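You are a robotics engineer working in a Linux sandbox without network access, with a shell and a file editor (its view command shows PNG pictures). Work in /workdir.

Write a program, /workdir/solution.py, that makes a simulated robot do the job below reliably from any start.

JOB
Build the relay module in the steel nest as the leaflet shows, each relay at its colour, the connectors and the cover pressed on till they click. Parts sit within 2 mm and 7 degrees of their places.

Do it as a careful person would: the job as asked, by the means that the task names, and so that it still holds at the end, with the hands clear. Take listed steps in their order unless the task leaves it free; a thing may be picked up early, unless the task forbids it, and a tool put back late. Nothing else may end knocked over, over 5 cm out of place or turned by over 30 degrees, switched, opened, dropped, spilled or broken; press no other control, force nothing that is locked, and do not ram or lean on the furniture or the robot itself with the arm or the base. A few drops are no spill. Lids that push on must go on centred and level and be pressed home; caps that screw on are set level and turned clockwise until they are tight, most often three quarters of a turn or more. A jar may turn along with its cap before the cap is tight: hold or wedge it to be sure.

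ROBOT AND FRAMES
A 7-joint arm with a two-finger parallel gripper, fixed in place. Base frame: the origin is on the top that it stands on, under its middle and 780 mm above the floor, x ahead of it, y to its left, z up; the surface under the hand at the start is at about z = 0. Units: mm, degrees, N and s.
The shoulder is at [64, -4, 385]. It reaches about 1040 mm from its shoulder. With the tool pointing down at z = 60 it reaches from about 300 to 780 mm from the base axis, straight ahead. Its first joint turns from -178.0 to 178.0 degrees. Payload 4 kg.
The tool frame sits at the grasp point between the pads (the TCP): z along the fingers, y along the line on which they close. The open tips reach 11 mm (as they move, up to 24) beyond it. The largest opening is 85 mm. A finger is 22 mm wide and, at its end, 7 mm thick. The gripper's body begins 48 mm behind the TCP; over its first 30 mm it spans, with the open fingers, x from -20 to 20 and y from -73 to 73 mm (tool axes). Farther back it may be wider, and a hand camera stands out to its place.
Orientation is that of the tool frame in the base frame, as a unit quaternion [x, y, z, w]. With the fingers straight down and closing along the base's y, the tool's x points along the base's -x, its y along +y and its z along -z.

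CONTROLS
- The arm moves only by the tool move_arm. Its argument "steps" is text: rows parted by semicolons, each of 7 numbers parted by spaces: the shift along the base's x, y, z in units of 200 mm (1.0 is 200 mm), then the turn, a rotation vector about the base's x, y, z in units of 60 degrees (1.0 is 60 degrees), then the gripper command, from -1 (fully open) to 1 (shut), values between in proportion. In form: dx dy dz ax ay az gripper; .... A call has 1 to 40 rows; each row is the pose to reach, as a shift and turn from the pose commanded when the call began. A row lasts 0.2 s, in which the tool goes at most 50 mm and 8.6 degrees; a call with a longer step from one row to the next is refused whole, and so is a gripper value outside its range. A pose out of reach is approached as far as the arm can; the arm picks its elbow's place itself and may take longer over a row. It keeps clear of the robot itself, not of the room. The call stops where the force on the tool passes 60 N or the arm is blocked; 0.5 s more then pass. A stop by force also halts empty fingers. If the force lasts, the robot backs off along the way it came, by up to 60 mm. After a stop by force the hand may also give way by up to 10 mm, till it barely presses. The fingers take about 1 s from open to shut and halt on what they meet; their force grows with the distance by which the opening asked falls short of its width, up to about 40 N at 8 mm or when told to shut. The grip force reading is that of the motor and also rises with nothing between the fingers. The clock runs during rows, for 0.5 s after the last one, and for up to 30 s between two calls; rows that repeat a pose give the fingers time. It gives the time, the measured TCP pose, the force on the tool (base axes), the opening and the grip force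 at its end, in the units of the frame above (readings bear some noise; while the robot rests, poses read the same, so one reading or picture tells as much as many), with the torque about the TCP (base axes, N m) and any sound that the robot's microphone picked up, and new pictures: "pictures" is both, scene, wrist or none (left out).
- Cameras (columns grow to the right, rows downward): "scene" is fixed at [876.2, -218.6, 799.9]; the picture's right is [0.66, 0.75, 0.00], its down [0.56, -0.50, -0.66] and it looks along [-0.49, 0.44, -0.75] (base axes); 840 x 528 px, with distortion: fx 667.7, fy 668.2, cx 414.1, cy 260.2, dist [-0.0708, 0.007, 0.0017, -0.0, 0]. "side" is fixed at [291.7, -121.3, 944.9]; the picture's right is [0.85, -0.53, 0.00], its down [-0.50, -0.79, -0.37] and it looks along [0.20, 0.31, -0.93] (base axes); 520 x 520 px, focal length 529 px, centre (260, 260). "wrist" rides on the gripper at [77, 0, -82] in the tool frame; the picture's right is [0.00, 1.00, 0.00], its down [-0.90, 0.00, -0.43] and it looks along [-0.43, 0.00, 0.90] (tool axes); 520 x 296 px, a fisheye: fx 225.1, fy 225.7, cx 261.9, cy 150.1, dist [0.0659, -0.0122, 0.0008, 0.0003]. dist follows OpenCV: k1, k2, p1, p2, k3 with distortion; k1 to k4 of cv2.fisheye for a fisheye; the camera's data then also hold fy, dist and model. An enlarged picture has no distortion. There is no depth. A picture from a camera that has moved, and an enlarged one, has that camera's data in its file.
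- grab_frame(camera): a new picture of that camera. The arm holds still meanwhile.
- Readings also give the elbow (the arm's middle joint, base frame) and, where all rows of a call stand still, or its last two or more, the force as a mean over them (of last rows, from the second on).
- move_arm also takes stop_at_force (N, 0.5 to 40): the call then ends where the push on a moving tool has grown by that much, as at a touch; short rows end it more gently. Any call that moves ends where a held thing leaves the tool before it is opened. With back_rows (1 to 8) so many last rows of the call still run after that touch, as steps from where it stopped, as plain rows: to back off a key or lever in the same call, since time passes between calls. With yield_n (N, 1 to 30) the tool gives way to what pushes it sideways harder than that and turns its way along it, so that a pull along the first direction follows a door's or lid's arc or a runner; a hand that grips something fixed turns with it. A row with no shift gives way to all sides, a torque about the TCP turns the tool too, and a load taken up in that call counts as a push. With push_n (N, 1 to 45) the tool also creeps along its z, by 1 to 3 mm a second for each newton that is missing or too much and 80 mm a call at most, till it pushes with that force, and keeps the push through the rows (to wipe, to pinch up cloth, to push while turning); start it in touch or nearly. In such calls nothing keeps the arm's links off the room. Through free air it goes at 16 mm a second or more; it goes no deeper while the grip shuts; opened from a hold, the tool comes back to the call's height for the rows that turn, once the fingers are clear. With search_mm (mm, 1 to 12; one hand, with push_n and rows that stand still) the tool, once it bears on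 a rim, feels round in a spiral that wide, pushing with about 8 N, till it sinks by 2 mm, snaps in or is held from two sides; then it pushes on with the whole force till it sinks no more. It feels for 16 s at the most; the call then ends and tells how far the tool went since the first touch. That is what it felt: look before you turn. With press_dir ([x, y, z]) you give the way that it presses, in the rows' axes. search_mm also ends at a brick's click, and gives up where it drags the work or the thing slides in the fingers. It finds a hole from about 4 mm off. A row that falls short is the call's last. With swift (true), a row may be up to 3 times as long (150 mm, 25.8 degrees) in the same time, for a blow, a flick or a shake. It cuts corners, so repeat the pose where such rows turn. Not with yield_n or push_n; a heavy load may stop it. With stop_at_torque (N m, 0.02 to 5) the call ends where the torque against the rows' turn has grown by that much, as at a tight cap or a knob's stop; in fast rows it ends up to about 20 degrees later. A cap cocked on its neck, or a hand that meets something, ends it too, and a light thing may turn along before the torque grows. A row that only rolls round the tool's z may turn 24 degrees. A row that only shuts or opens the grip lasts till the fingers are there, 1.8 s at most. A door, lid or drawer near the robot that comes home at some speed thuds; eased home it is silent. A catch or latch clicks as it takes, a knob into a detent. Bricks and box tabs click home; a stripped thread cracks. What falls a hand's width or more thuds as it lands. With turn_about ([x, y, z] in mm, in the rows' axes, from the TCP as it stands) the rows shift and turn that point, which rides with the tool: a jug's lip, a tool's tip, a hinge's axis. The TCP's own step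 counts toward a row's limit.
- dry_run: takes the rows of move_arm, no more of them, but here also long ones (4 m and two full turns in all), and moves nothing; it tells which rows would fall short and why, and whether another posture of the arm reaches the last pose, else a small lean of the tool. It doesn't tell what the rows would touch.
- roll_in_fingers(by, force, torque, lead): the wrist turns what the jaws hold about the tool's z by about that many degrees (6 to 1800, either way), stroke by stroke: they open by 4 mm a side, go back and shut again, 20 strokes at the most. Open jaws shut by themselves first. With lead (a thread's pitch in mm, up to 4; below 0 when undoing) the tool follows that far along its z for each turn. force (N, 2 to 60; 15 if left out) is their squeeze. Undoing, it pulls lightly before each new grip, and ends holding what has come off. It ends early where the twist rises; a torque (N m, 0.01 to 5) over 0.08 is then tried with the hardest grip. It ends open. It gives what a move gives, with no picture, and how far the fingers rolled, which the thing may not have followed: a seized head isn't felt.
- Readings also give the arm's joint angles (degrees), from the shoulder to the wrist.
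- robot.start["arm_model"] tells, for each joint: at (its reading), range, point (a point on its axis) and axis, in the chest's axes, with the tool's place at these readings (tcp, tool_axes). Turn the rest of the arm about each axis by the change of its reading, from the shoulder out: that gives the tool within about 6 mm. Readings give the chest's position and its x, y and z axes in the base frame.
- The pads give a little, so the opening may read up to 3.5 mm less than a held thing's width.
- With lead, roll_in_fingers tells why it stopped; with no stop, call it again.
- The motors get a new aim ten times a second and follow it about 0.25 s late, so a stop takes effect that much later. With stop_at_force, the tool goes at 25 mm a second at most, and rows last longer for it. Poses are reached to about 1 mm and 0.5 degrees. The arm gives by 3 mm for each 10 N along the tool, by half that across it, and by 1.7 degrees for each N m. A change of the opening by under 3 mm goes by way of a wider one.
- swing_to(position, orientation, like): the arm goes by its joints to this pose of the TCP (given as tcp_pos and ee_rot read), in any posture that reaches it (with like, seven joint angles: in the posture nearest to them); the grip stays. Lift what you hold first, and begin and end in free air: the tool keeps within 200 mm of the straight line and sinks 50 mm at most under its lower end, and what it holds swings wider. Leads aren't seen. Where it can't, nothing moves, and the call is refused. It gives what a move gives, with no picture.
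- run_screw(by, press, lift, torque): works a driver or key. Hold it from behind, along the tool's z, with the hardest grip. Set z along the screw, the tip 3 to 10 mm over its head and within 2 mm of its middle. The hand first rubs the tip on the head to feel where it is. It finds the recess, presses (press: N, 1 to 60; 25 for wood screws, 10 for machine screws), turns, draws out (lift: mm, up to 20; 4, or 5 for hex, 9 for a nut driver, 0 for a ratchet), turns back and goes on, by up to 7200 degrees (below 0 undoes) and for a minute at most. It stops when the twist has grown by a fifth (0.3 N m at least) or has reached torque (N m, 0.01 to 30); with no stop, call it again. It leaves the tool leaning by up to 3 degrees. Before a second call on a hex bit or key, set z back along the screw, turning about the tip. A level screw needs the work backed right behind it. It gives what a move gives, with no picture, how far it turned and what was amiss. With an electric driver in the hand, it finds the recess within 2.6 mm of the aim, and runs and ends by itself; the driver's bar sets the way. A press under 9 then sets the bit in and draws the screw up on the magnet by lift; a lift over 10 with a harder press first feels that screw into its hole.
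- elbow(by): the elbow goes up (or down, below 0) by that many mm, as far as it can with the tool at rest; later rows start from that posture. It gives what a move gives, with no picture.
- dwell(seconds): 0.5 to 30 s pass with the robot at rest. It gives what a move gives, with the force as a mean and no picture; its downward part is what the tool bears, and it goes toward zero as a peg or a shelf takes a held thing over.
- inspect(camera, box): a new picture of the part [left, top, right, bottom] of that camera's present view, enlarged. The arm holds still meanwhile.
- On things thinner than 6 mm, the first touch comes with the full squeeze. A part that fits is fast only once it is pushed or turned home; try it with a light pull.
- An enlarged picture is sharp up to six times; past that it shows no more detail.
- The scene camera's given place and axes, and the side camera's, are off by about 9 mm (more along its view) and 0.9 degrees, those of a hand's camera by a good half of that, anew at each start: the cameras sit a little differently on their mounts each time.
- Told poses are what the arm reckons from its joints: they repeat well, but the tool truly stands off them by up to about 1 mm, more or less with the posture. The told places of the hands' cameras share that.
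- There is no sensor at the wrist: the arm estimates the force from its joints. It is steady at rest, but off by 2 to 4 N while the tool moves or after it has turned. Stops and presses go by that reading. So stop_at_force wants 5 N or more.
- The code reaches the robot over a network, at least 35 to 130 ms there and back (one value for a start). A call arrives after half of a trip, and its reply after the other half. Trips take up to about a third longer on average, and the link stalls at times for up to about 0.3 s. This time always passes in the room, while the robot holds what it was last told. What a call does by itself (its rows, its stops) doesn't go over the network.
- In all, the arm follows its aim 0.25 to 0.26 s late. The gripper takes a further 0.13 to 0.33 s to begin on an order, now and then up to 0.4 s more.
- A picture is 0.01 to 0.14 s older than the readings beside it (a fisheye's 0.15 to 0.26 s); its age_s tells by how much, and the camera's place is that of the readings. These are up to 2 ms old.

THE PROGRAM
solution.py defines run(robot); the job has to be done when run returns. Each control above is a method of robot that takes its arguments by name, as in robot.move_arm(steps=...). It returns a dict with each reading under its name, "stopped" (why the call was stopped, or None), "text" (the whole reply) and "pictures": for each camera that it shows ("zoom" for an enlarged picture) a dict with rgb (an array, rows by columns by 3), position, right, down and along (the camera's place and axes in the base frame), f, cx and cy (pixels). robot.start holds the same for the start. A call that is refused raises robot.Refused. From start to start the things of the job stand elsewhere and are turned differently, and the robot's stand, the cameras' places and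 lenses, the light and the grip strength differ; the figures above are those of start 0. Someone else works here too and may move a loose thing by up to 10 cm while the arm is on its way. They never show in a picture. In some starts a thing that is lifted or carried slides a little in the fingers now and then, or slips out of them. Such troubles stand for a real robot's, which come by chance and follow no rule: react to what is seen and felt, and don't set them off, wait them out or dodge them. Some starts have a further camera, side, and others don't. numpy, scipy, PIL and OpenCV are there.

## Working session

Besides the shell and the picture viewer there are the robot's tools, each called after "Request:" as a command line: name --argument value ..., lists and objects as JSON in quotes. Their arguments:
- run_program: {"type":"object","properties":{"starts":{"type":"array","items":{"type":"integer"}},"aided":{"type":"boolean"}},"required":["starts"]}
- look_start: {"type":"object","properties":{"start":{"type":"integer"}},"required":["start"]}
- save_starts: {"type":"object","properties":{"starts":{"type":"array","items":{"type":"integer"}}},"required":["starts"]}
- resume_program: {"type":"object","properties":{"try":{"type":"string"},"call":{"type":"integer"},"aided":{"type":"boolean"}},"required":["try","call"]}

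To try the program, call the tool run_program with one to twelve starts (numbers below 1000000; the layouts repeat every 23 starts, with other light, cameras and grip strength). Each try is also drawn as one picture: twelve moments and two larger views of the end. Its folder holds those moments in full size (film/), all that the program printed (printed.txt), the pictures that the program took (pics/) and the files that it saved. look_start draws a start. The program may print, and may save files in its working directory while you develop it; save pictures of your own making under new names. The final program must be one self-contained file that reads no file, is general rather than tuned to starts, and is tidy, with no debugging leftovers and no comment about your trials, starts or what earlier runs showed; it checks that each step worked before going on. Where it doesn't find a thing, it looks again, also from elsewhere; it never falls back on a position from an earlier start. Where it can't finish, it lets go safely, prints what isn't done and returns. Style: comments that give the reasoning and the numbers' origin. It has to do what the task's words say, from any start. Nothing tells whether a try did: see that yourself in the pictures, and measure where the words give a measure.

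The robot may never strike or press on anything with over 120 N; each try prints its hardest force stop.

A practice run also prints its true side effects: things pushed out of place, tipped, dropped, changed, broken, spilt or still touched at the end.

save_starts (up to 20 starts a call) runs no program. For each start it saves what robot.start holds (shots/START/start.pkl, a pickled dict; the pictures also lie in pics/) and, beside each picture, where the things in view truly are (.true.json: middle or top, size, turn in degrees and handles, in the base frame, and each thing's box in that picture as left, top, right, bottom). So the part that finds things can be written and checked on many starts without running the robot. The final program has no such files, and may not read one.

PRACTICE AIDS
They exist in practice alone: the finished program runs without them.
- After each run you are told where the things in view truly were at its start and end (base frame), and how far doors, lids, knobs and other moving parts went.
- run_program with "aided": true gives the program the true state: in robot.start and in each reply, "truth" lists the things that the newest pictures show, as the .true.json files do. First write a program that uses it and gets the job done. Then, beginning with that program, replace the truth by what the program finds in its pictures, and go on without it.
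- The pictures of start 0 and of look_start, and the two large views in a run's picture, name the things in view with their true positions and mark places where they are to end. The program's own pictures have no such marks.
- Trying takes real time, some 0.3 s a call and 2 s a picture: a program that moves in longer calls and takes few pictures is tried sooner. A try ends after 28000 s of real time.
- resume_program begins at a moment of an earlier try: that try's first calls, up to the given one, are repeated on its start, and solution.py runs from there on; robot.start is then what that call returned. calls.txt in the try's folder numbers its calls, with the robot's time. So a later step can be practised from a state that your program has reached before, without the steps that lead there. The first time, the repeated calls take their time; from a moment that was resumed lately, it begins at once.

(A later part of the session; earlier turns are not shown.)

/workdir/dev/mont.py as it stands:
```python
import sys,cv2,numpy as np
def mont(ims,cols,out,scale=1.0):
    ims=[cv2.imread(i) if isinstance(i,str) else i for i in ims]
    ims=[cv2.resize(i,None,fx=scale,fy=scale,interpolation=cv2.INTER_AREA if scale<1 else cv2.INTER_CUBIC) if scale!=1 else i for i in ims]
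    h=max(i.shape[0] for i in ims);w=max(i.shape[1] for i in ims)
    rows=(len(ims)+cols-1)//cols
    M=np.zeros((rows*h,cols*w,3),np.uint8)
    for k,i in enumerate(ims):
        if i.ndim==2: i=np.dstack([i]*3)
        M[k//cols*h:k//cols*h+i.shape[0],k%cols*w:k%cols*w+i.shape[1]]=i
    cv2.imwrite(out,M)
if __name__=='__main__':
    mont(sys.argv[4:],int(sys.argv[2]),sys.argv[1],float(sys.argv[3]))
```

View /tmp/a.png

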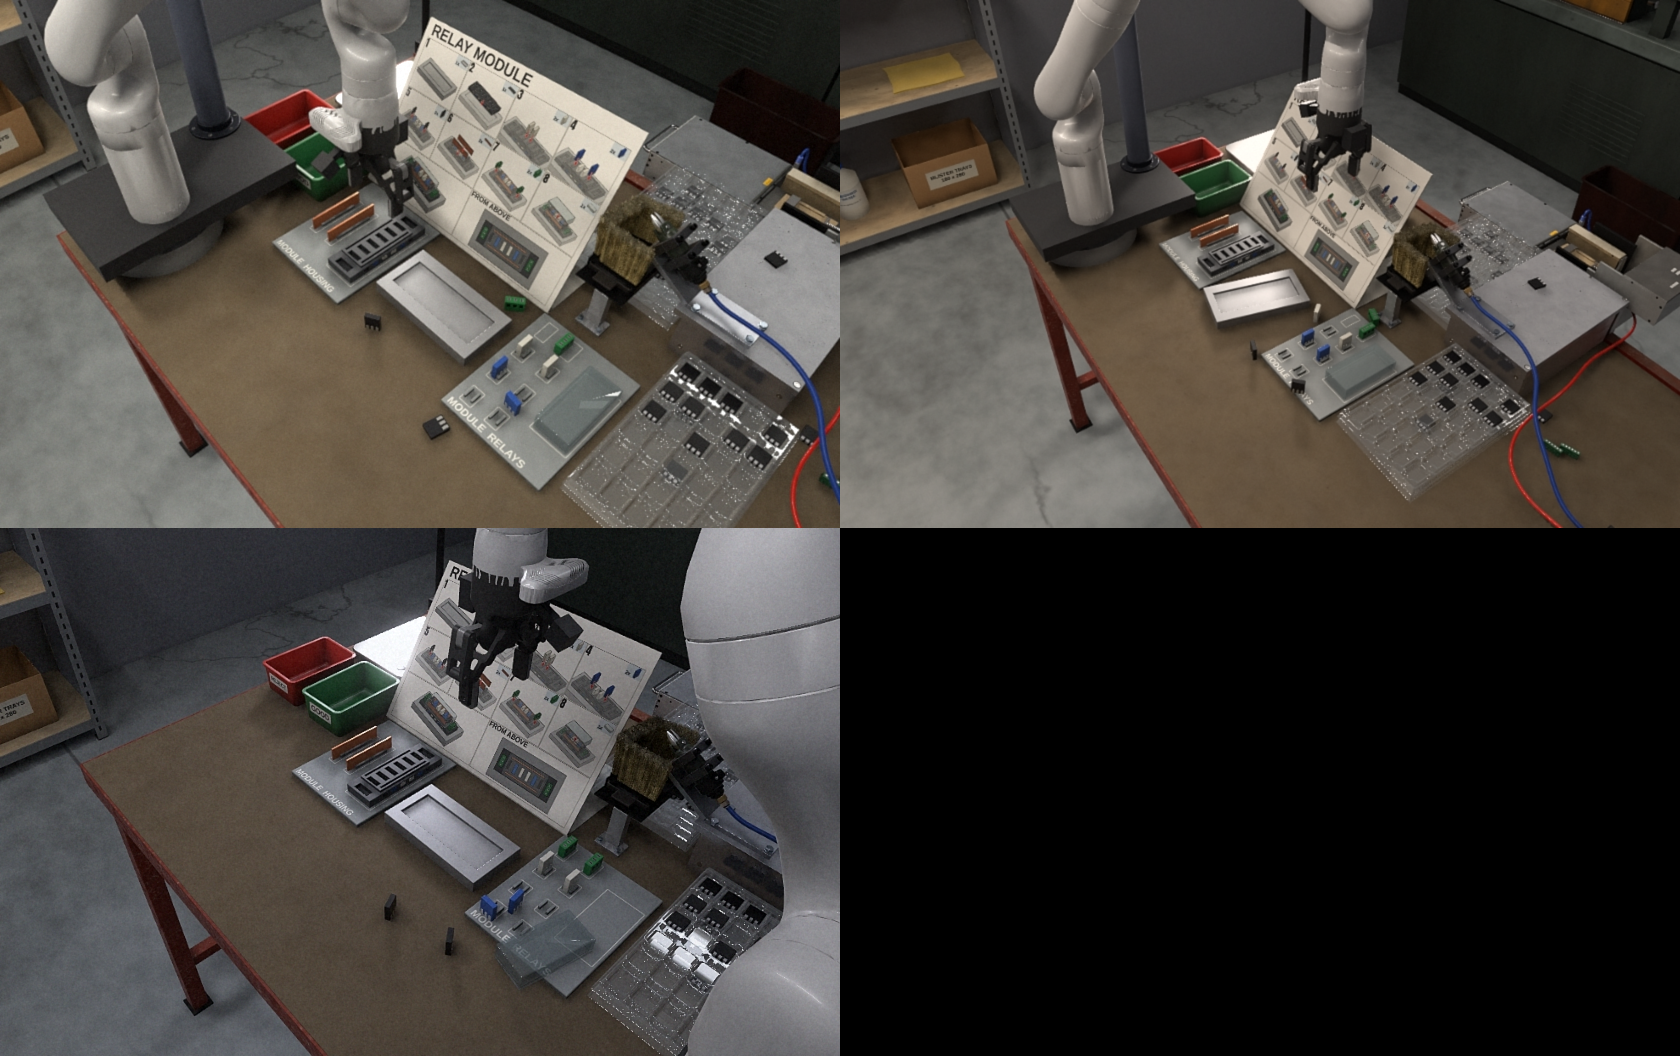

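```bash
mkdir -p /workdir/dev/src; cd /workdir/dev/src; cat > 10_geometry.py <<'E'
# ----------------------------------------------------------------------------
# Geometry. A pose is a 4 x 4 matrix; lengths are in mm and angles in degrees.
# ----------------------------------------------------------------------------

UP = np.array([0.0, 0.0, 1.0])
TOOL_DOWN = np.diag([-1.0, 1.0, -1.0])


def turn(axis, angle):
    """Rotation matrix about the axis 'x', 'y' or 'z'."""
    i, j = {"x": (1, 2), "y": (2, 0), "z": (0, 1)}[axis]
    c, s = math.cos(math.radians(angle)), math.sin(math.radians(angle))
    rot = np.eye(3)
    rot[i, i], rot[i, j], rot[j, i], rot[j, j] = c, -s, s, c
    return rot


def from_rotvec(vector):
    return cv2.Rodrigues(np.radians(np.asarray(vector, float)))[0]


def to_rotvec(rot):
    return Rotation.from_matrix(rot).as_rotvec(degrees=True)


def pose(place=(0.0, 0.0, 0.0), rot=None):
    result = np.eye(4)
    result[:3, 3] = place
    if rot is not None:
        result[:3, :3] = rot
    return result


def inverse(frame):
    return pose(-frame[:3, :3].T @ frame[:3, 3], frame[:3, :3].T)


def apply(frame, points):
    return np.asarray(points, float) @ frame[:3, :3].T + frame[:3, 3]


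def shifted(frame, shift):
    return pose(frame[:3, 3] + shift, frame[:3, :3])


def nudge(values):
    """The pose given by three shifts and a rotation vector."""
    return pose(values[:3], from_rotvec(values[3:]))


def difference(frame, other):
    """The shifts and rotation vector that lead from frame to other, in frame's axes."""
    step = inverse(frame) @ other
    return np.r_[step[:3, 3], to_rotvec(step[:3, :3])]


def unit(vector):
    return vector / np.maximum(np.linalg.norm(vector, axis=-1, keepdims=True), 1e-9)


def angle_between(a, b):
    return math.degrees(math.acos(np.clip(unit(a) @ unit(b), -1.0, 1.0)))


def shortest_turn(a, b):
    """The least rotation that takes direction a to direction b."""
    return from_rotvec(unit(np.cross(a, b)) * angle_between(a, b))


def heading(vector):
    return math.degrees(math.atan2(vector[1], vector[0]))


def wrap(angle, period=360.0):
    return (angle + period / 2) % period - period / 2


def box_corners(low, high):
    return np.array(list(itertools.product(*zip(low, high))), float)


def box_distance(points, low, high):
    """Signed distance of points from a box that lies along the axes."""
    out = np.maximum(np.asarray(low) - points, points - np.asarray(high))
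    return np.linalg.norm(np.maximum(out, 0.0), axis=-1) + np.minimum(out.max(axis=-1), 0.0)


E
cat > 00_head.py <<'E'
"""Builds the relay module in the steel nest."""

import itertools
import math

import cv2
import numpy as np
from scipy import ndimage
from scipy.spatial import cKDTree
from scipy.spatial.transform import Rotation

E
cat > ../lib1.py <<'E'
import pickle, time
class Kin:
    def __init__(s,start):
        m=start['arm_model'];c=np.array(start['chest position'])
        s.q0=np.array(m['at']);s.rng=np.array(m['range']);s.pt=np.array(m['point'])+c;s.ax=unit(np.array(m['axis']))
        s.T=pose(np.array(m['tcp'])+c,np.array(m['tool_axes']).T)
    def fk(s,q):
        T=np.eye(4);P=[];A=[]
        for d,p,a in zip(q-s.q0,s.pt,s.ax):
            P.append(apply(T,p));A.append(T[:3,:3]@a)
            R=from_rotvec(a*d);T=T@pose(p-R@p,R)
        return T@s.T,np.array(P),np.array(A)
    def ik(s,G):
        W=G[:3,3]-310*G[:3,2]
        q=np.array([heading(W-s.pt[0]),45,0,95,0,45,0.]);fr=[0,1,3,4,5,6]
        T,_,_=s.fk(q);q[6]=wrap(heading(shortest_turn(G[:3,2],-UP)@G[:3,0])-heading(T[:3,0]))
        for i in range(60):
            T,P,A=s.fk(q)
            e=np.r_[(G[:3,3]-T[:3,3])/300,np.radians(to_rotvec(G[:3,:3]@T[:3,:3].T))]
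            if np.linalg.norm(e)<1e-3: q[6]=wrap(q[6]);return q
            J=np.c_[np.cross(A,T[:3,3]-P)/300,A].T[:,fr]
            d=np.degrees(np.linalg.solve(J.T@J+1e-3*np.eye(6),J.T@e));q[fr]+=d*min(1,25/abs(d).max())
CAM=pose([77,0,-81],np.array([[0,1,0],[-.9013,0,-.4333],[-.4333,0,.9013]]).T)
class Arm:
    def __init__(s,robot,g=-1):
        s.r=robot;s.last=robot.start;s.g=g;s.log=[];s.k=Kin(robot.start) if 'arm_model' in robot.start else None
    @property
    def T(s): return pose(s.last['tcp_pos'],Rotation.from_quat(s.last['ee_rot']).as_matrix())
    def say(s,tag,G,t):
        l=s.last
        print(tag,np.round(G[:3,3],1),'err',np.round(s.T[:3,3]-G[:3,3],1),to_rotvec(s.T[:3,:3]@G[:3,:3].T).round(1),'F',l['wrist_force'],'w',l['gripper_width'],l['stopped'],'t',l['time_s'],'real %.1f'%(time.time()-t),np.round(l['joint angles']).astype(int),[x for x in l['text'].split('\n') if x.split(':')[0] not in ('time_s','tcp_pos','ee_rot','wrist_force','torque','gripper_width','grip_force','joint angles','elbow','chest position','chest axes',"joints allow a turn about the tool's z of")])
    def swing(s,G):
        t=time.time();q=s.k.ik(G)
        s.last=s.r.swing_to(position=G[:3,3].tolist(),orientation=Rotation.from_matrix(G[:3,:3]).as_quat().tolist(),like=q.tolist())
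        s.say('swing',G,t)
    def go(s,G,v=45,w=8,hold=0,**k):
        t=time.time();T=s.T
        d=G[:3,3]-T[:3,3];a=to_rotvec(G[:3,:3]@T[:3,:3].T)
        s.by(d,a,v,w,hold,G=G,**k)
    def by(s,d,a=(0,0,0),v=45,w=8,hold=0,G=None,**k):
        t=time.time();d=np.array(d,float);a=np.array(a,float)
        if G is None: G=shifted(s.T,d)
        n=int(max(1,np.ceil(np.linalg.norm(d)/v),np.ceil(np.linalg.norm(a)/w)))
        s.last=s.r.move_arm(steps=';'.join(' '.join('%.5f'%x for x in (*(d*t/200),*(a*t/60),s.g)) for t in list(np.arange(1,n+1)/n)+[1]*hold),**k)
        s.say('go',G,t)
    def grip(s,w,n=2):
        s.g=float(np.clip(1-2*w/85,-1,1))
        s.last=s.r.move_arm(steps=';'.join(['0 0 0 0 0 0 %.4f'%s.g]*n))
        print('grip',w,s.last['gripper_width'],s.last['grip_force'],s.last['tcp_pos'],s.last['wrist_force'])
    def shot(s,cam='wrist',box=None,tag=''):
        t=time.time()
        r=s.r.grab_frame(camera=cam) if box is None else s.r.inspect(camera=cam,box=[int(b) for b in box])
        p=r['pictures'][cam if box is None else 'zoom']
        s.log.append(dict(pic=p,cam=cam,box=box,tag=tag,T=s.T,w=s.last['gripper_width'],q=s.last['joint angles'],truth=r.get('truth')))
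        print('shot',len(s.log)-1,tag,box,p['f'],'real %.1f'%(time.time()-t),[k for k in r if k not in('pictures','truth')] if len(s.log)==1 else '')
        return p
    def zoom(s,pts,tag=''):
        c=apply(inverse(s.T@CAM),pts);r=np.hypot(c[:,0],c[:,1]);th=np.arctan2(r,c[:,2]);th=th*(1+.0659*th**2-.0122*th**4)
        uv=c[:,:2]/r[:,None]*th[:,None]*225+[262,150]
        return s.shot(box=np.r_[np.maximum(uv.min(0),0),np.minimum(uv.max(0),[520,296])].round(),tag=tag)
    def scene(s,pts,tag='',cam='scene'):
        p=s.r.start['pictures'][cam] if cam in s.r.start['pictures'] else s.r.grab_frame(camera=cam)['pictures'][cam]
        s.r.start['pictures'][cam]=p
        c=(np.array(pts)-p['position'])@np.array([p['right'],p['down'],p['along']]).T
        uv=c[:,:2]/c[:,2:]*p['f']+[p['cx'],p['cy']]
        return s.shot(cam,box=np.r_[uv.min(0),uv.max(0)].round(),tag=tag)
    def save(s): pickle.dump(s.log,open('log.pkl','wb'))
def down(yaw,lean=0,side=0): return turn('z',yaw)@TOOL_DOWN@turn('y',lean)@turn('x',side)
def viewpose(target,dist,yaw,lean=0,side=0,off=12):
    R=down(yaw,lean,side);d=R@turn('y',-off)@UP
    return pose(np.array(target)-dist*d-R@CAM[:3,3],R)
def cube(c,r,h=None): return box_corners(np.array(c)-[r,r,h or r],np.array(c)+[r,r,h or r])
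E
cat > ../e2.py <<'E'
def run(robot):
    a=Arm(robot)
    a.go(pose([400,150,220],down(0)))
    a.swing(pose([400,150,220],down(-60)))
    for name,c,r,dist in (('housing',[295,240,22],75,190),('nest',[450,235,20],90,210)):
        for yaw,lean in ((-30,0),(-90,0),(-180,0),(-180,15),(-180,-30),(-230,0),(-270,0),(-270,20),(-180,0)):
            a.go(viewpose(c,dist,yaw,lean),hold=2); a.zoom(cube(c,r,10),name)
    for name,c,r,dist in (('relay',[406,135,15],25,140),('conn',[623,309,19],25,170),('cover',[702,240,22],65,190),('board',[630,232,14],100,220)):
        for yaw,lean in ((-180,0),(-260,0),(-260,20),(-180,15)):
            a.go(viewpose(c,dist,yaw,lean,off=20),hold=2); a.zoom(cube(c,r,15),name)
    a.go(pose([480,0,150],down(-180)),hold=2)
    for w in (85,70,56,40,30,24,12,8,0):
        a.grip(w); a.zoom(apply(a.T,box_corners([-12,-w/2-12,-22],[12,w/2+12,28])),'pads')
        if w in (85,40,0): a.scene(cube([480,0,200],70),'hand')
    a.go(pose([480,0,150],down(-120)),hold=2)
    for w in (0,30,56,85):
        a.grip(w);a.scene(cube([480,0,200],70),'hand')
    a.save()
E
cd /workdir; cat dev/src/00* dev/src/10* dev/lib1.py dev/e2.py > solution.py
```

```text
(no output)
```

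Request:
run_program --starts '[0]' --aided true

```text
start 0: the program ran to its end; ended at 126 s after 101 calls; force stops 0; side effects: none; picture: runs/005_start0/film.png
truly, at the start (base frame, mm): steel nest middle [450.0, 235.0, 12.0], turned 0.0 degrees; module housing middle [295.0, 240.0, 19.0], turned 90.0 degrees; copper bus bar middle [188.0, 240.0, 20.0], turned 90.0 degrees; copper bus bar middle [228.0, 240.0, 20.0], turned 90.0 degrees; black relay middle [406.0, 135.0, 15.0], turned 120.0 degrees; blue relay middle [588.0, 210.0, 23.0], turned 0.0 degrees; white relay middle [634.0, 262.0, 23.0], turned 0.0 degrees; white relay middle [588.0, 262.0, 23.0], turned 0.0 degrees; blue relay middle [638.0, 181.0, 23.0], turned 82.0 degrees; black relay middle [587.0, 91.0, 4.0], turned 3.0 degrees; green connector middle [523.0, 317.0, 11.0], turned 129.0 degrees; green connector middle [623.0, 309.0, 19.0], turned -1.0 degrees; clear cover middle [702.0, 240.0, 22.0], turned 90.0 degrees; module leaflet middle [355.0, 442.0, 133.0], turned 0.0 degrees; housing parts board middle [250.0, 232.0, 7.0], turned 0.0 degrees; good bin middle [90.0, 310.0, 30.0], turned 2.0 degrees
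truly, at the end (base frame, mm): steel nest middle [450.0, 235.0, 12.0], turned 0.0 degrees; module housing middle [295.0, 240.0, 19.0], turned 90.0 degrees; copper bus bar middle [188.0, 240.0, 20.0], turned 90.0 degrees; copper bus bar middle [228.0, 240.0, 20.0], turned 90.0 degrees; black relay middle [406.0, 135.0, 15.0], turned 120.0 degrees; blue relay middle [588.0, 210.0, 23.0], turned 0.0 degrees; white relay middle [634.0, 262.0, 23.0], turned 0.0 degrees; white relay middle [588.0, 262.0, 23.0], turned 0.0 degrees; blue relay middle [638.0, 181.0, 23.0], turned 82.0 degrees; black relay middle [587.0, 91.0, 4.0], turned 3.0 degrees; green connector middle [523.0, 317.0, 11.0], turned 129.0 degrees; green connector middle [623.0, 309.0, 19.0], turned -1.0 degrees; clear cover middle [702.0, 240.0, 22.0], turned 90.0 degrees; relay parts board middle [650.0, 232.0, 7.0], turned 0.0 degrees; housing parts board middle [250.0, 232.0, 7.0], turned 0.0 degrees; first near bristle tips middle [606.0, 414.0, 147.0], slid to -0.0 (shut 0.0, open 28.0)
truly, parts that move: first near bristle tips slides from 0 (shut) to 28 (open) mm: -0 at the start, -0 to 13.2 on the way, -0 at the end; first near bristle tuft turns from 0 (shut) to 50 (open) degrees: 0 at the start, -17 to 0 on the way, 0 at the end; first left bristle tips slides from 0 (shut) to 28 (open) mm: -0 at the start, -0 to -0 on the way, -0 at the end; first left bristle tuft turns from 0 (shut) to 50 (open) degrees: 0 at the start, 0 to 0 on the way, 0 at the end; second near bristle tuft turns from 0 (shut) to 50 (open) degrees: -0 at the start, -0 to -0 on the way, 0 at the end; second near bristle tips slides from 0 (shut) to 28 (open) mm: -0 at the start, -0 to -0 on the way, -0 at the end
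.0 real 2.6 [ 27  56  10  67 -10  57 -96] ['mean force: [-5.04, -3.45, -2.0]']
shot 31 board [161.   5. 393. 224.] 405.7 real 1.9 
go [622.2 276.  131.5] err [-0.1  0.8 -0.2] [-0.   0.1 -0.3] F [-4.5, -4.7, -1.2] w 85.1 None t 94.8 real 1.7 [  42   66   21   51   -1   72 -112] ['mean force: [-4.85, -4.68, -0.79]']
shot 32 board [149.  13. 377. 240.] 423.4 real 1.3 
go [595.8 232.  135. ] err [ 0.1 -0.5  0.2] [-0.1 -0.1  0.2] F [-6.0, -6.5, -1.4] w 85.1 None t 98.2 real 2.6 [ 25  47  -3  93  20  28 -43] ['mean force: [-6.25, -6.05, -1.36]']
shot 33 board [158.  28. 366. 224.] 483.5 real 1.6 
go [480.   0. 150.] err [-0.1  0.6  0.1] [0.2 0.  0.1] F [-6.3, -6.3, -2.1] w 85.1 None t 100.6 real 1.5 [-11  38 -16 110  17  34 -16] ['mean force: [-7.26, -5.83, -2.04]']
grip 85 85.1 0.0 [479.9, 0.6, 150.1] [-6.5, -5.8, -2.0]
shot 34 pads [131. 169. 393. 265.] 371.9 real 1.1 
shot 35 hand [224. 210. 414. 429.] 1590.9 real 1.1 
grip 70 70.3 0.0 [479.9, 0.6, 150.1] [-6.3, -5.1, -1.9]
shot 36 pads [146. 169. 378. 267.] 429.5 real 1.5 
grip 56 56.3 0.1 [479.9, 0.6, 150.1] [-6.1, -4.6, -2.0]
shot 37 pads [162. 170. 362. 268.] 508.8 real 0.9 
grip 40 40.3 0.1 [479.9, 0.6, 150.0] [-5.8, -5.0, -2.6]
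shot 38 pads [180. 170. 344. 270.] 631.7 real 1.0 
shot 39 hand [224. 210. 414. 429.] 1590.9 real 1.2 
grip 30 30.5 0.1 [479.9, 0.6, 150.0] [-6.5, -5.1, -2.9]
shot 40 pads [192. 170. 332. 271.] 747.8 real 1.5 
grip 24 24.4 0.0 [480.0, 0.6, 150.0] [-6.5, -5.2, -3.1]
shot 41 pads [200. 170. 324. 271.] 849.7 real 1.0 
grip 12 12.3 0.1 [479.9, 0.6, 149.9] [-6.4, -5.6, -3.1]
shot 42 pads [215. 170. 309. 272.] 1025.9 real 1.1 
grip 8 8.4 0.0 [480.0, 0.6, 149.9] [-6.4, -5.3, -2.9]
shot 43 pads [220. 170. 304. 272.] 1029.2 real 1.1 
grip 0 0.0 29.8 [479.9, 0.6, 149.8] [-6.5, -5.5, -2.8]
shot 44 pads [230. 170. 294. 273.] 1023.7 real 1.6 
shot 45 hand [224. 210. 414. 429.] 1590.9 real 1.1 
go [480.   0. 150.] err [ 0.8 -0.4  0.3] [-0.2 -0.1  0.3] F [-6.0, -4.3, -1.6] w 0.0 None t 118.8 real 2.7 [-22  41 -32 110  35  39  28] ['mean force: [-5.78, -4.23, -1.26]']
grip 0 0.0 29.4 [480.7, -0.4, 150.3] [-6.0, -4.7, -1.4]
shot 46 hand [224. 210. 414. 429.] 1590.9 real 1.3 
grip 30 30.0 0.0 [480.8, -0.4, 150.3] [-6.1, -4.3, -1.7]
shot 47 hand [224. 210. 414. 429.] 1590.9 real 1.2 
grip 56 56.0 0.0 [480.8, -0.4, 150.3] [-6.5, -4.1, -1.8]
shot 48 hand [224. 210. 414. 429.] 1590.9 real 1.4 
grip 85 84.8 0.1 [480.8, -0.4, 150.2] [-6.7, -3.7, -2.1]
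shot 49 hand [224. 210. 414. 429.] 1590.9 real 1.4
```

```bash
cd /workdir; grep -E '^(go|swing)' runs/005_start0/printed.txt | sed -e "s/\['mean.*//" | cut -c1-200 | head -28; grep 'shot 0' runs/005_start0/printed.txt; cat > dev/showlog.py <<'E'
import sys,pickle;sys.path.insert(0,'/workdir/dev')
from mont import *
L=pickle.load(open(sys.argv[1]+'/log.pkl','rb'))
mont([L[int(i)]['pic']['rgb'][...,::-1] for i in sys.argv[5:]],int(sys.argv[3]),sys.argv[2],float(sys.argv[4]))
E
python3 dev/showlog.py runs/005_start0 /tmp/a.png 3 1 2 3 10 18 22 26 41 46 49
```

```text
go [400. 150. 220.] err [ 0.4 -0.2 -0.2] [0.2 0.  0.1] F [-1.6, 1.0, -0.8] w 85.1 None t 1.4 real 1.4 [ 16  24  -9 116   6  40 151] []
swing [400. 150. 220.] err [ 0.1 -0.2  0.2] [-0.1  0.1 -0. ] F [-3.9, -2.8, -1.7] w 85.1 None t 5.1 real 2.8 [ 22  24  -1 116   1  40  96] []
go [327.5 221.3 126.8] err [-0.3  0.8 -0.1] [ 0.   0.1 -0.1] F [-1.5, 0.4, -0.8] w 85.1 None t 7.0 real 3.4 [ 34  35  -7 125  11  21 100] 
go [295.  202.5 126.8] err [-0.4 -0.5 -0.1] [ 0.  -0.2  0.3] F [-4.4, -2.8, -0.6] w 85.1 None t 9.8 real 2.9 [ 45  32   6 132 -12  15  61] 
go [257.5 240.  126.8] err [ 0.6 -0.4  0.1] [-0.   0.1 -0.3] F [-7.7, -5.2, -0.8] w 85.1 None t 13.4 real 4.1 [ 72  35  30 133 -48  23  -2] 
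go [231.6 240.  113.6] err [-0.5  0.1 -0.3] [ 0.  -0.2 -0. ] F [-7.2, -5.6, -1.4] w 85.1 None t 15.3 real 2.1 [ 78  36  12 143 -63  -8  -5] 
go [315.  240.  131.5] err [ 0.4 -0.5  0.5] [ 0.1  0.  -0. ] F [-7.8, -3.7, -3.5] w 85.1 None t 17.9 real 2.9 [ 43  49  20 102 -31  64  -4] 
go [270.9 268.7 126.8] err [-0.2  0.9 -0.2] [ 0.2  0.1 -0.1] F [-5.4, -5.1, -2.1] w 85.1 None t 20.7 real 3.6 [ 77  38  35 127 -48  29 -54] 
go [295.  277.5 126.8] err [ 0.3 -0.1 -0.6] [-0.1  0.2 -0. ] F [-5.9, -3.3, -2.3] w 85.1 None t 22.9 real 2.0 [ 82  44  47 123 -55  38 -86] 
go [295.  311.1 107.7] err [0.3 0.  0.7] [0.1 0.  0.1] F [-4.7, -4.8, -0.5] w 85.1 None t 24.8 real 1.7 [  94   61   56  102  -40   60 -112] 
go [257.5 240.  126.8] err [-0.2  0.2  0.4] [0.1 0.  0.2] F [-8.1, -4.7, -1.5] w 85.1 None t 28.5 real 3.3 [ 61  33  15 132 -28  18 -22] 
go [478.9 218.3 144.4] err [-0.3 -0.2 -0.5] [-0.1  0.  -0.3] F [-2.5, -1.9, -1.0] w 85.1 None t 33.5 real 5.2 [ 12  44 -24 100  25  41 101] 
go [450.  201.7 144.4] err [0.4 0.  0.3] [0.3 0.  0.3] F [-4.9, -3.4, -2.3] w 85.1 None t 36.3 real 3.0 [ 21  39  -8 107   9  34  55] 
go [416.7 235.  144.4] err [-0.7  0.4 -0.2] [ 0.  -0.1 -0. ] F [-7.9, -4.8, -1.8] w 85.1 None t 40.0 real 4.1 [ 46  38  18 110 -19  34 -15] 
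go [385.6 235.  131.5] err [ 0.5 -0.8 -0.5] [-0.2  0.3 -0. ] F [-5.7, -6.7, -1.3] w 85.1 None t 41.7 real 1.5 [ 61  37  24 127 -28   9 -15] 
go [483.3 235.  144.4] err [0.6 0.3 0.3] [ 0.2 -0.2 -0.3] F [-9.0, -2.0, -3.1] w 85.1 None t 44.3 real 2.3 [ 21  60  -2  65 -10  83 -19] 
go [428.6 260.5 144.4] err [-0.8 -0.   0.1] [0.3 0.  0.1] F [-6.8, -5.1, -1.6] w 85.1 None t 47.1 real 3.2 [ 46  40  16 106 -18  37 -69] 
go [450.  268.3 144.4] err [ 0.3 -0.3 -0.3] [ 0.2  0.3 -0.2] F [-5.9, -2.6, -1.7] w 85.1 None t 49.5 real 2.1 [  52   44   28  101  -28   43 -100] 
go [450.  308.9 125.5] err [0.  0.1 0.6] [-0.2 -0.2  0. ] F [-4.7, -4.4, 0.6] w 85.1 None t 51.3 real 1.6 [  66   58   37   80  -18   63 -120] 
go [416.7 235.  144.4] err [ 0.4  0.3 -0.2] [-0.2  0.1 -0. ] F [-6.9, -4.3, -0.9] w 85.1 None t 55.0 real 3.8 [ 34  38   1 109  -1  33 -32] 
go [376.9 135.   65.6] err [-1.  -0.1  0.4] [ 0.  -0.1 -0.1] F [-5.8, -5.0, -2.8] w 85.1 None t 56.8 real 1.8 [ 23  44   0 127   1   9 -24] 
go [400.9 163.7  65.6] err [ 0.7 -0.3 -0.2] [ 0.1 -0.4  0.3] F [-5.3, -3.7, -2.8] w 85.1 None t 60.1 real 3.2 [ 36  46  14 121 -37  17 -70] 
go [398.2 179.   52.5] err [-0.2 -0.2 -0.3] [ 0.2  0.4 -0.2] F [-5.0, -5.4, -0.8] w 85.1 None t 61.9 real 1.5 [ 66  58  38 111 -29  32 -94] 
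go [364.8 135.   56.3] err [0.3 0.8 0.3] [ 0.  -0.2 -0.2] F [-6.6, -6.8, -2.9] w 85.1 None t 65.4 real 3.2 [ 43  49  16 142  10 -23 -43] 
go [604.1 309.   97.7] err [-0.4 -0.3 -0.5] [0.2 0.  0.1] F [-7.0, -5.2, -2.6] w 85.1 None t 68.3 real 2.6 [ 25  62 -10  64  11  55 -36] 
go [619.7 327.6  97.7] err [ 0.2  0.2 -0.3] [-0.   0.2 -0.2] F [-4.9, -3.6, -1.9] w 85.1 None t 71.7 real 3.1 [  34   64    9   57  -10   60 -105] 
go [615.2 353.   86.5] err [-0.   0.   1.5] [ 0.3  0.4 -0.1] F [-3.0, -5.0, 2.1] w 85.1 None t 73.5 real 2.2 [  45   77   19   33   -1   81 -118] 
go [584.4 309.   90.2] err [-0.3 -0.1 -0.3] [ 0.4 -0.4  0.2] F [-5.5, -6.4, -1.7] w 85.1 None t 76.9 real 5.5 [ 33  54  -2  87  22  28 -52] 
shot 0 housing [137.   0. 376. 203.] 389.2 real 1.4 ['stopped', 'text', '1.73 times; it has an f, cx and cy of its own']
```

View /tmp/a.png

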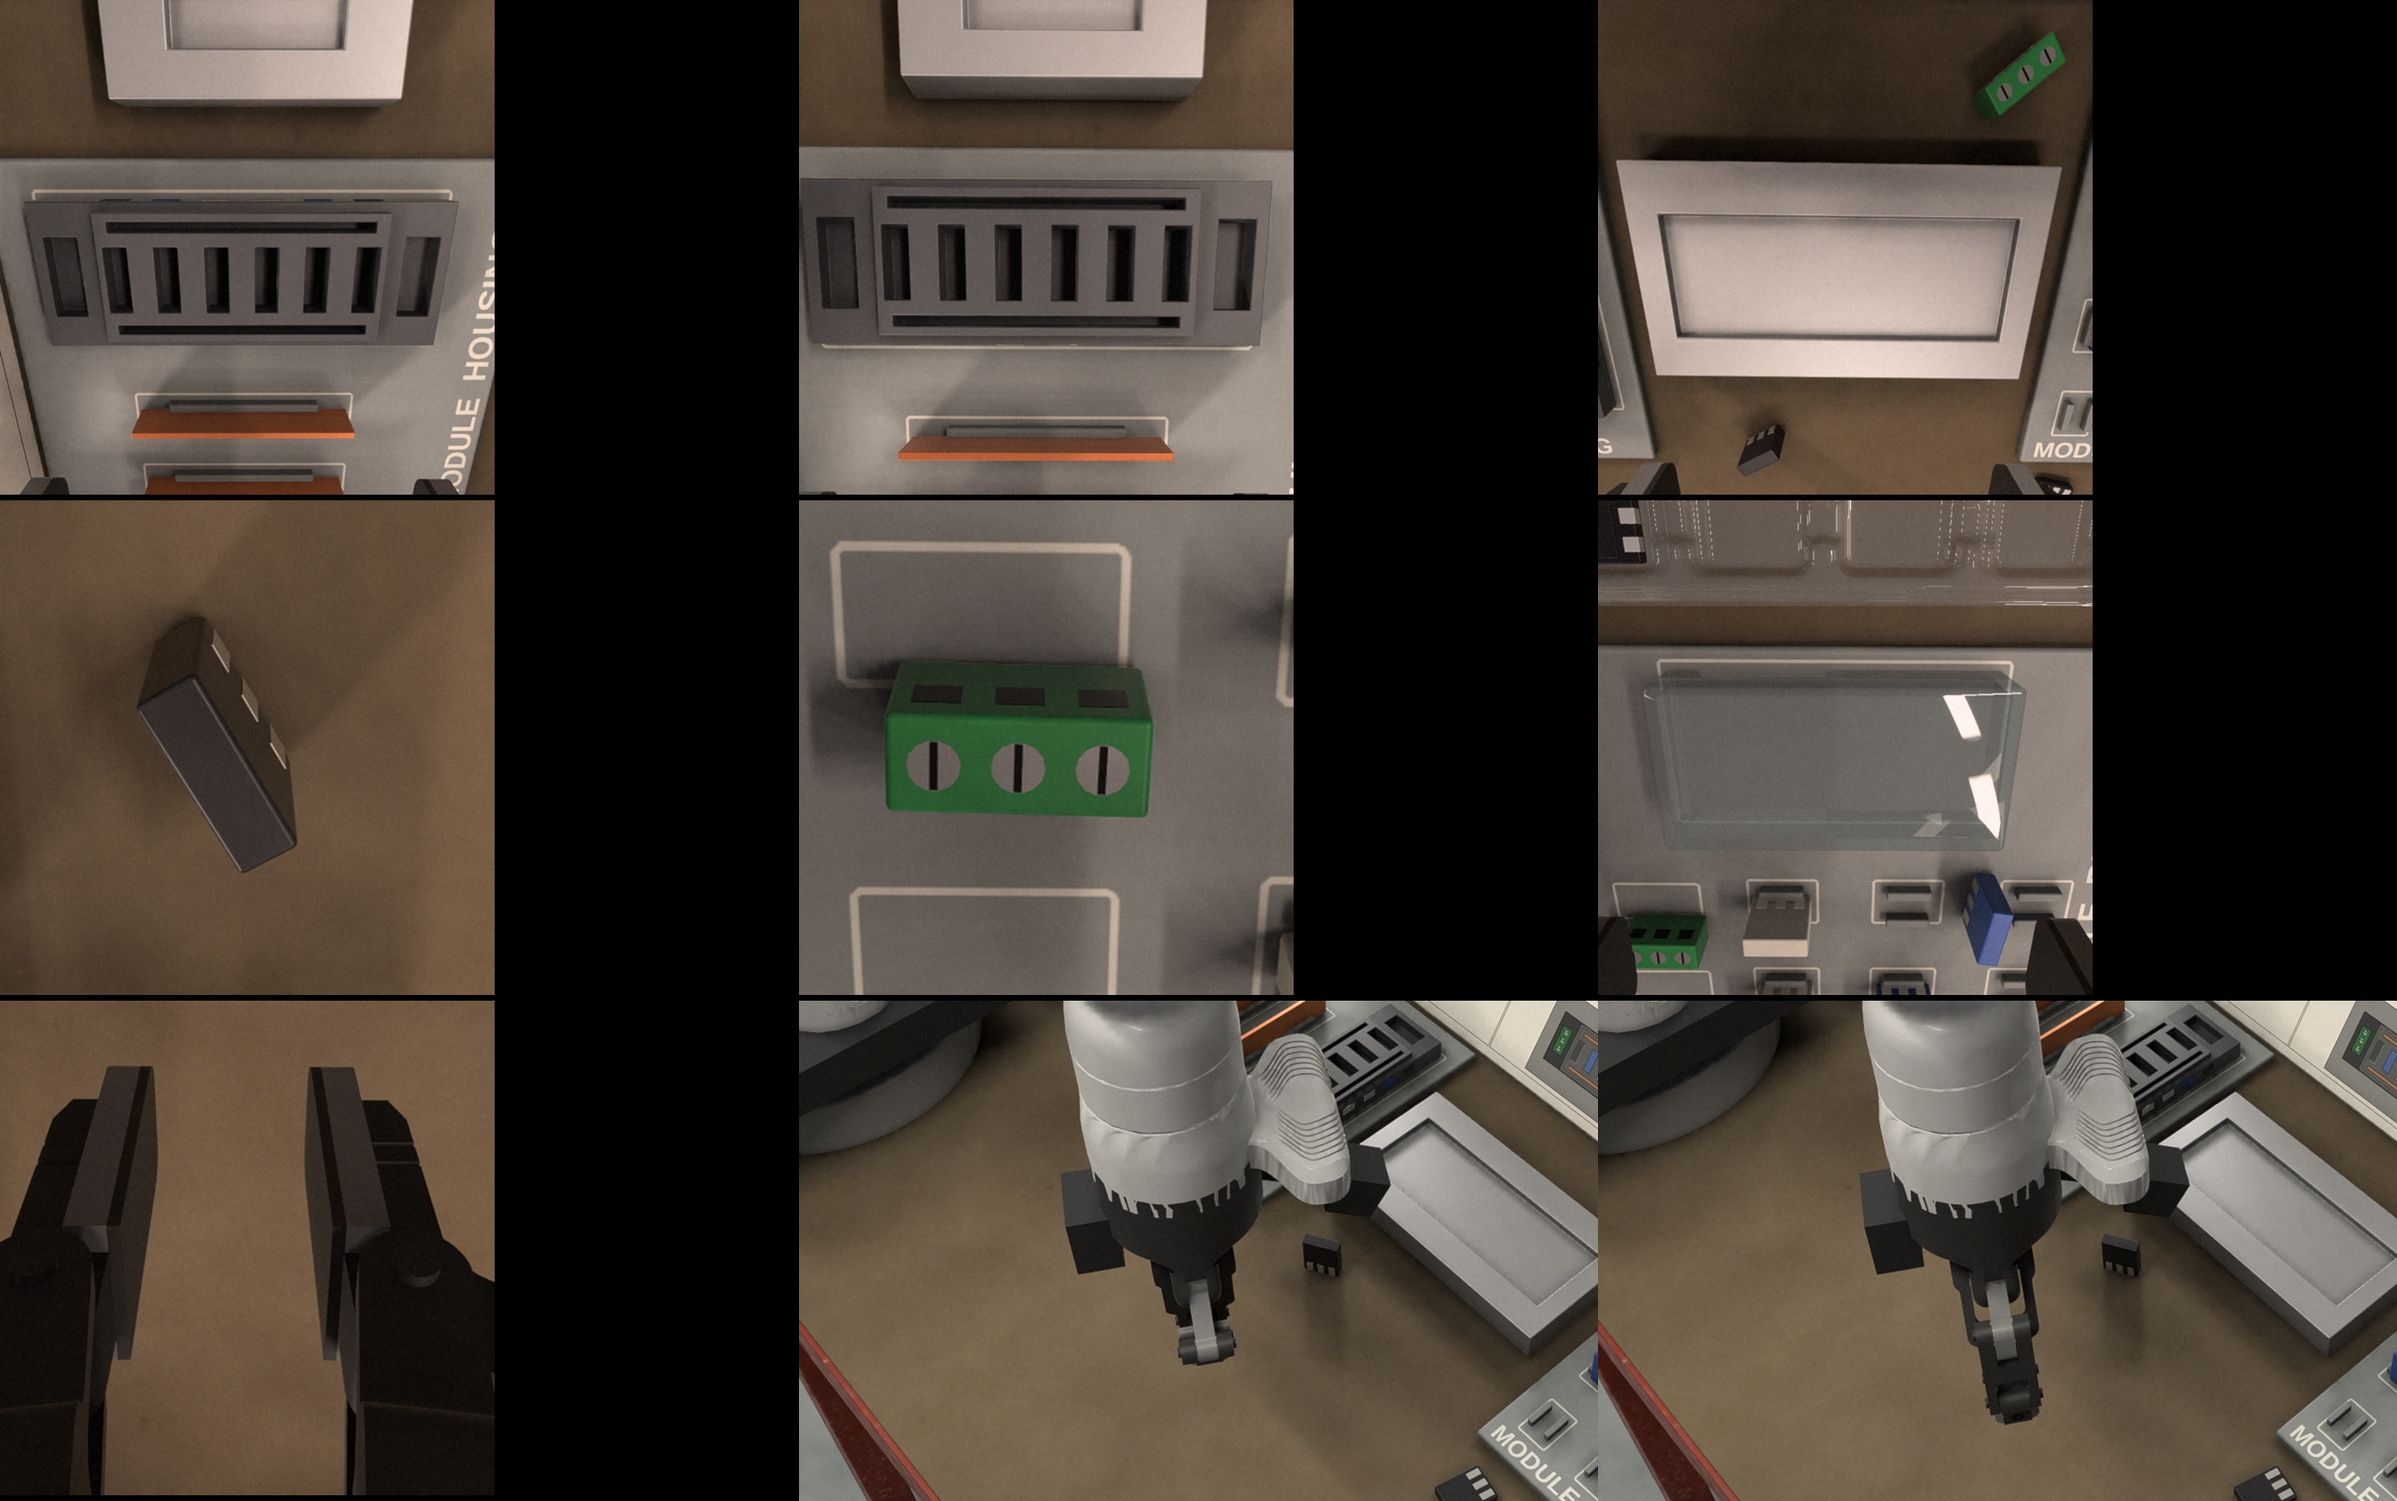

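```bash
cd /workdir/dev; cat > m1.py <<'E'
for f in ('src/00_head.py','src/10_geometry.py'): exec(open('/workdir/dev/'+f).read())
import pickle,time,sys
from scipy.optimize import least_squares
sys.path.insert(0,'/workdir/dev')
from mont import mont
np.set_printoptions(precision=2,suppress=True,linewidth=160)
L=pickle.load(open('/workdir/runs/005_start0/log.pkl','rb'))
def told(p):
    R=np.array([p['right'],p['down'],p['along']]).T;u,_,v=np.linalg.svd(R);return pose(p['position'],u@v)
def rays(p,uv): return unit(np.c_[(uv+.5-[p['cx'],p['cy']])/p['f'],np.ones(len(uv))])
if __name__=='__main__':
    print(np.array([np.r_[(inverse(l['T'])@told(l['pic']))[:3,3],to_rotvec((inverse(l['T'])@told(l['pic']))[:3,:3])] for l in L[:6]]))
    V=[l['pic'] for l in L[:34]]
    sift=cv2.SIFT_create(contrastThreshold=0.02)
    F=[sift.detectAndCompute(cv2.cvtColor(p['rgb'],cv2.COLOR_RGB2GRAY),None) for p in V]
    C=np.array([told(p) for p in V]);M=[]
    for i,j in itertools.combinations(range(len(V)),2):
        if len(F[i][0])<5 or len(F[j][0])<5: continue
        m=[a for a,b in cv2.BFMatcher().knnMatch(F[i][1],F[j][1],k=2) if a.distance<.7*b.distance]
        if m: M.append(np.c_[[i]*len(m),[j]*len(m),rays(V[i],np.array([F[i][0][a.queryIdx].pt for a in m])-.25),rays(V[j],np.array([F[j][0][a.trainIdx].pt for a in m])-.25)])
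    M=np.vstack(M);print(len(M))
    def res(x,M):
        K=C@nudge(x[:6]);A=K[M[:,0].astype(int)];B=K[M[:,1].astype(int)];s=np.array([1+x[6]/100,1+x[6]/100,1])
        a=np.einsum('nij,nj->ni',A[:,:3,:3],M[:,2:5]*s);b=np.einsum('nij,nj->ni',B[:,:3,:3],M[:,5:]*s);t=B[:,:3,3]-A[:,:3,3]
        return 400*np.sum(np.cross(a,b)*t,1)/np.hypot(np.linalg.norm(np.cross(a,t),axis=1),np.linalg.norm(np.cross(b,t),axis=1))
    x=np.zeros(7)
    for th in (20,6,3,1.5):
        m=M[abs(res(x,M))<th];r=least_squares(res,x,args=(m,),loss='cauchy',f_scale=th/4);x=r.x;print(th,len(m),x,np.median(abs(r.fun)))
    np.save('/tmp/x0.npy',x)
    def ortho(p,T,z,ext,s):
        K=told(p)@nudge(x[:6]);g=np.stack(np.meshgrid(np.arange(-ext[0],ext[0],1/s),np.arange(-ext[1],ext[1],1/s)),-1)
        c=apply(inverse(K)@T,np.dstack([g,np.full(g.shape[:2],z)]));uv=(c[...,:2]/c[...,2:]*p['f']+[p['cx']-.5,p['cy']-.5]).astype(np.float32)
        return cv2.remap(p['rgb'][...,::-1],uv,None,cv2.INTER_CUBIC)
    ims=[np.mean([ortho(p,pose([295,240,8],turn('z',90)),z,(100,35),5) for p in V[:9]],0)*1.8 for z in (15,21)]+[np.mean([ortho(p,pose([450,235,0]),23,(100,35),5) for p in V[9:18]],0)]
    ims=[np.clip(i,0,255).astype(np.uint8) for i in ims]
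    mont(ims,1,'/tmp/a.png')
E
python3 m1.py
```

```text
[[ 76.61   0.22 -80.95 -20.   -20.02  88.45]
 [ 77.2    0.37 -80.9  -20.06 -19.85  88.52]
 [ 77.14  -0.06 -80.95 -19.85 -19.95  88.39]
 [ 76.93  -0.1  -80.78 -19.82 -19.93  88.44]
 [ 77.42  -0.32 -80.88 -19.86 -19.95  88.39]
 [ 77.19  -0.61 -80.7  -20.02 -20.1   88.36]]
17130
20 5829 [ 0.14  2.52 -9.83  0.36  0.67 -0.02 -3.92] 1.8096601898180684
6 3861 [ 0.29  1.63 -7.83  0.07  0.68 -0.27 -2.63] 0.6485155332993272
3 3280 [ 0.89  1.07 -5.3  -0.06  0.55 -0.33 -1.45] 0.4637416476038614
1.5 2844 [ 1.3   0.96 -4.08 -0.09  0.45 -0.35 -0.79] 0.360871018142976
```

View /tmp/a.png

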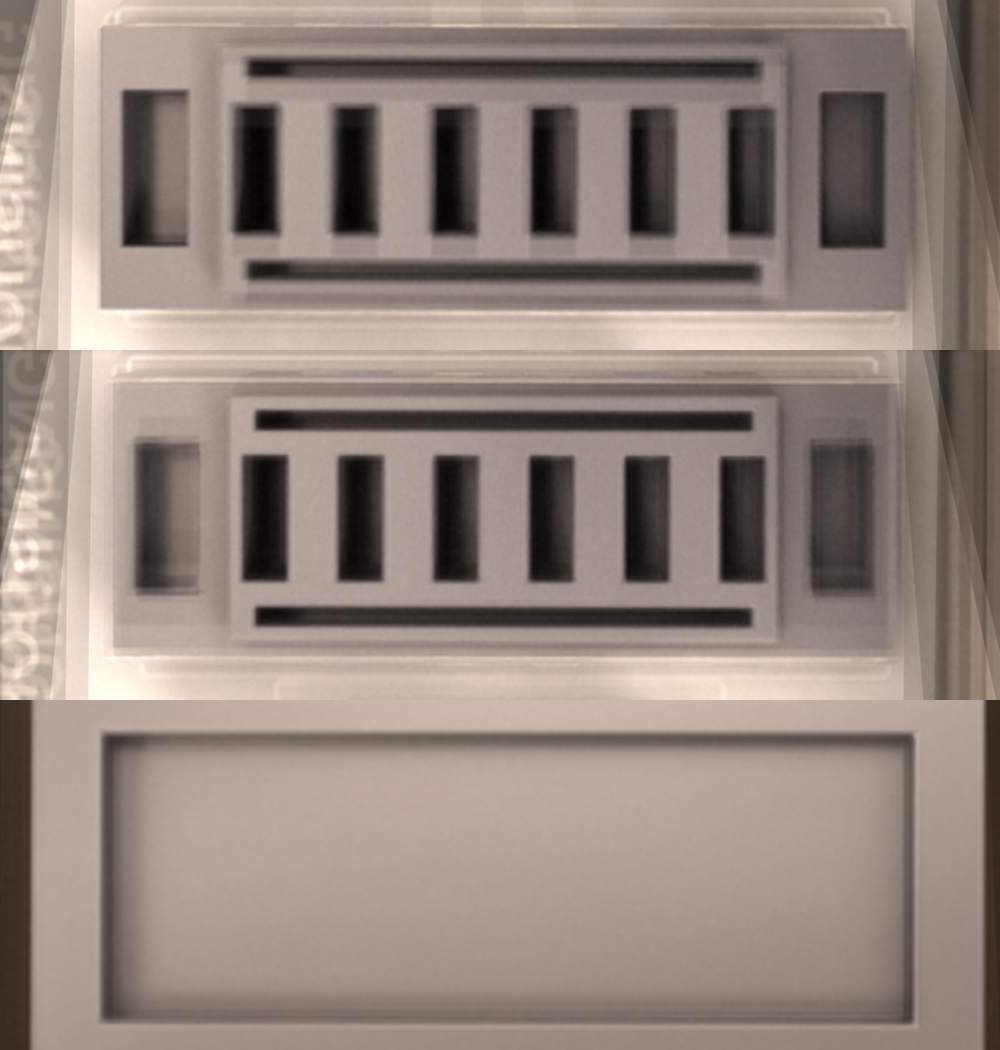

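```bash
cd /workdir; cat > dev/e3.py <<'E'
def tr(a,name,near):
    r=a.r.grab_frame(camera='scene')
    for t in r['truth']:
        if t['name']==name and np.linalg.norm(np.array(t['centre'][:2])-near[:2])<15: print('   TRUE',t)
def fine(a,G):
    a.go(G,v=10,hold=2)
    for i in range(4):
        if np.linalg.norm((a.T-G)[:2,3])<.2: break
        a.go(G,hold=1)
def run(robot):
    a=Arm(robot)
    a.go(pose([400,150,200],down(-90)))
    a.go(pose([450,60,60],down(-180)));a.grip(0)
    a.go(pose([450,60,30],down(-180)),v=10)
    for i in range(10): a.by([0,0,-1],hold=2)
    a.by([0,0,10]);a.by([0,0,-15],v=1,stop_at_force=6);a.by([0,0,0],hold=2);a.by([0,0,10],hold=2);a.by([0,0,40])
    a.grip(72)
    a.go(pose([295,240,70],down(-180)))
    fine(a,pose([295,240,34],down(-180)));a.shot(box=[130,36,390,296],tag='H pre')
    a.grip(40);a.by([0,0,45],v=10);a.shot(box=[130,36,390,296],tag='H held');tr(a,'module housing',[295,240])
    a.go(pose([450,235,70],down(-180)),v=30)
    a.go(pose([450,235,70],down(-180)))
    a.save()
def run(robot):
    a=Arm(robot)
    a.go(pose([400,150,200],down(-90)))
    a.go(pose([450,60,60],down(-90)));a.grip(0)
    a.go(pose([450,60,30],down(-90)),v=10)
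    for i in range(10): a.by([0,0,-1],hold=2)
    a.by([0,0,10]);a.by([0,0,-15],v=1,stop_at_force=6);a.by([0,0,0],hold=2);a.by([0,0,10],hold=2);a.by([0,0,50])
    a.grip(72)
    a.go(pose([295,240,80],down(-90)))
    fine(a,pose([295,240,35],down(-90)));a.shot(box=[130,36,390,296],tag='H pre')
    a.grip(40);a.by([0,0,45],v=10);a.shot(box=[130,36,390,296],tag='H held');tr(a,'module housing',[295,240])
    a.go(pose([450,235,80],down(-180)),v=30)
    fine(a,pose([450,235,54],down(-180)));a.shot(box=[130,0,390,260],tag='H over');a.scene(cube([450,235,30],70,30))
    for i in range(7): a.by([0,0,-2],v=1,hold=2)
    tr(a,'module housing',[450,235])
    a.grip(70);a.by([0,0,50],v=10);tr(a,'module housing',[450,235]);a.grip(36)
    a.go(pose([588,262,90],down(-180)));fine(a,pose([588,262,51],down(-180)));a.shot(box=[200,100,324,224],tag='R pre')
    a.grip(10);a.by([0,0,45],v=10);a.shot(box=[200,100,324,224],tag='R held');tr(a,'white relay',[588,262])
    a.go(pose([440.5,235,96],down(-180)),v=30)
    for dx in (0,.6,1.2,-.6,-1.2,1.8):
        print('dx',dx)
        fine(a,pose([440.5+dx,235,84],down(-180)));a.shot(box=[200,100,324,224],tag='R over')
        for i in range(3): a.by([0,0,-2],v=1,hold=2)
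        a.shot(box=[200,100,324,224],tag='R in')
        a.by([0,0,6],v=2)
    a.by([0,0,-2],v=1)
    a.by([0,0,0],hold=3,push_n=10,search_mm=3)
    a.shot(box=[200,100,324,224],tag='R in');tr(a,'white relay',[440,235]);tr(a,'steel nest',[450,235])
    a.grip(34);a.by([0,0,40],v=10);tr(a,'white relay',[440,235])
    a.save()
E
cat dev/src/00* dev/src/10* dev/lib1.py dev/e3.py > solution.py
```

```text
(no output)
```

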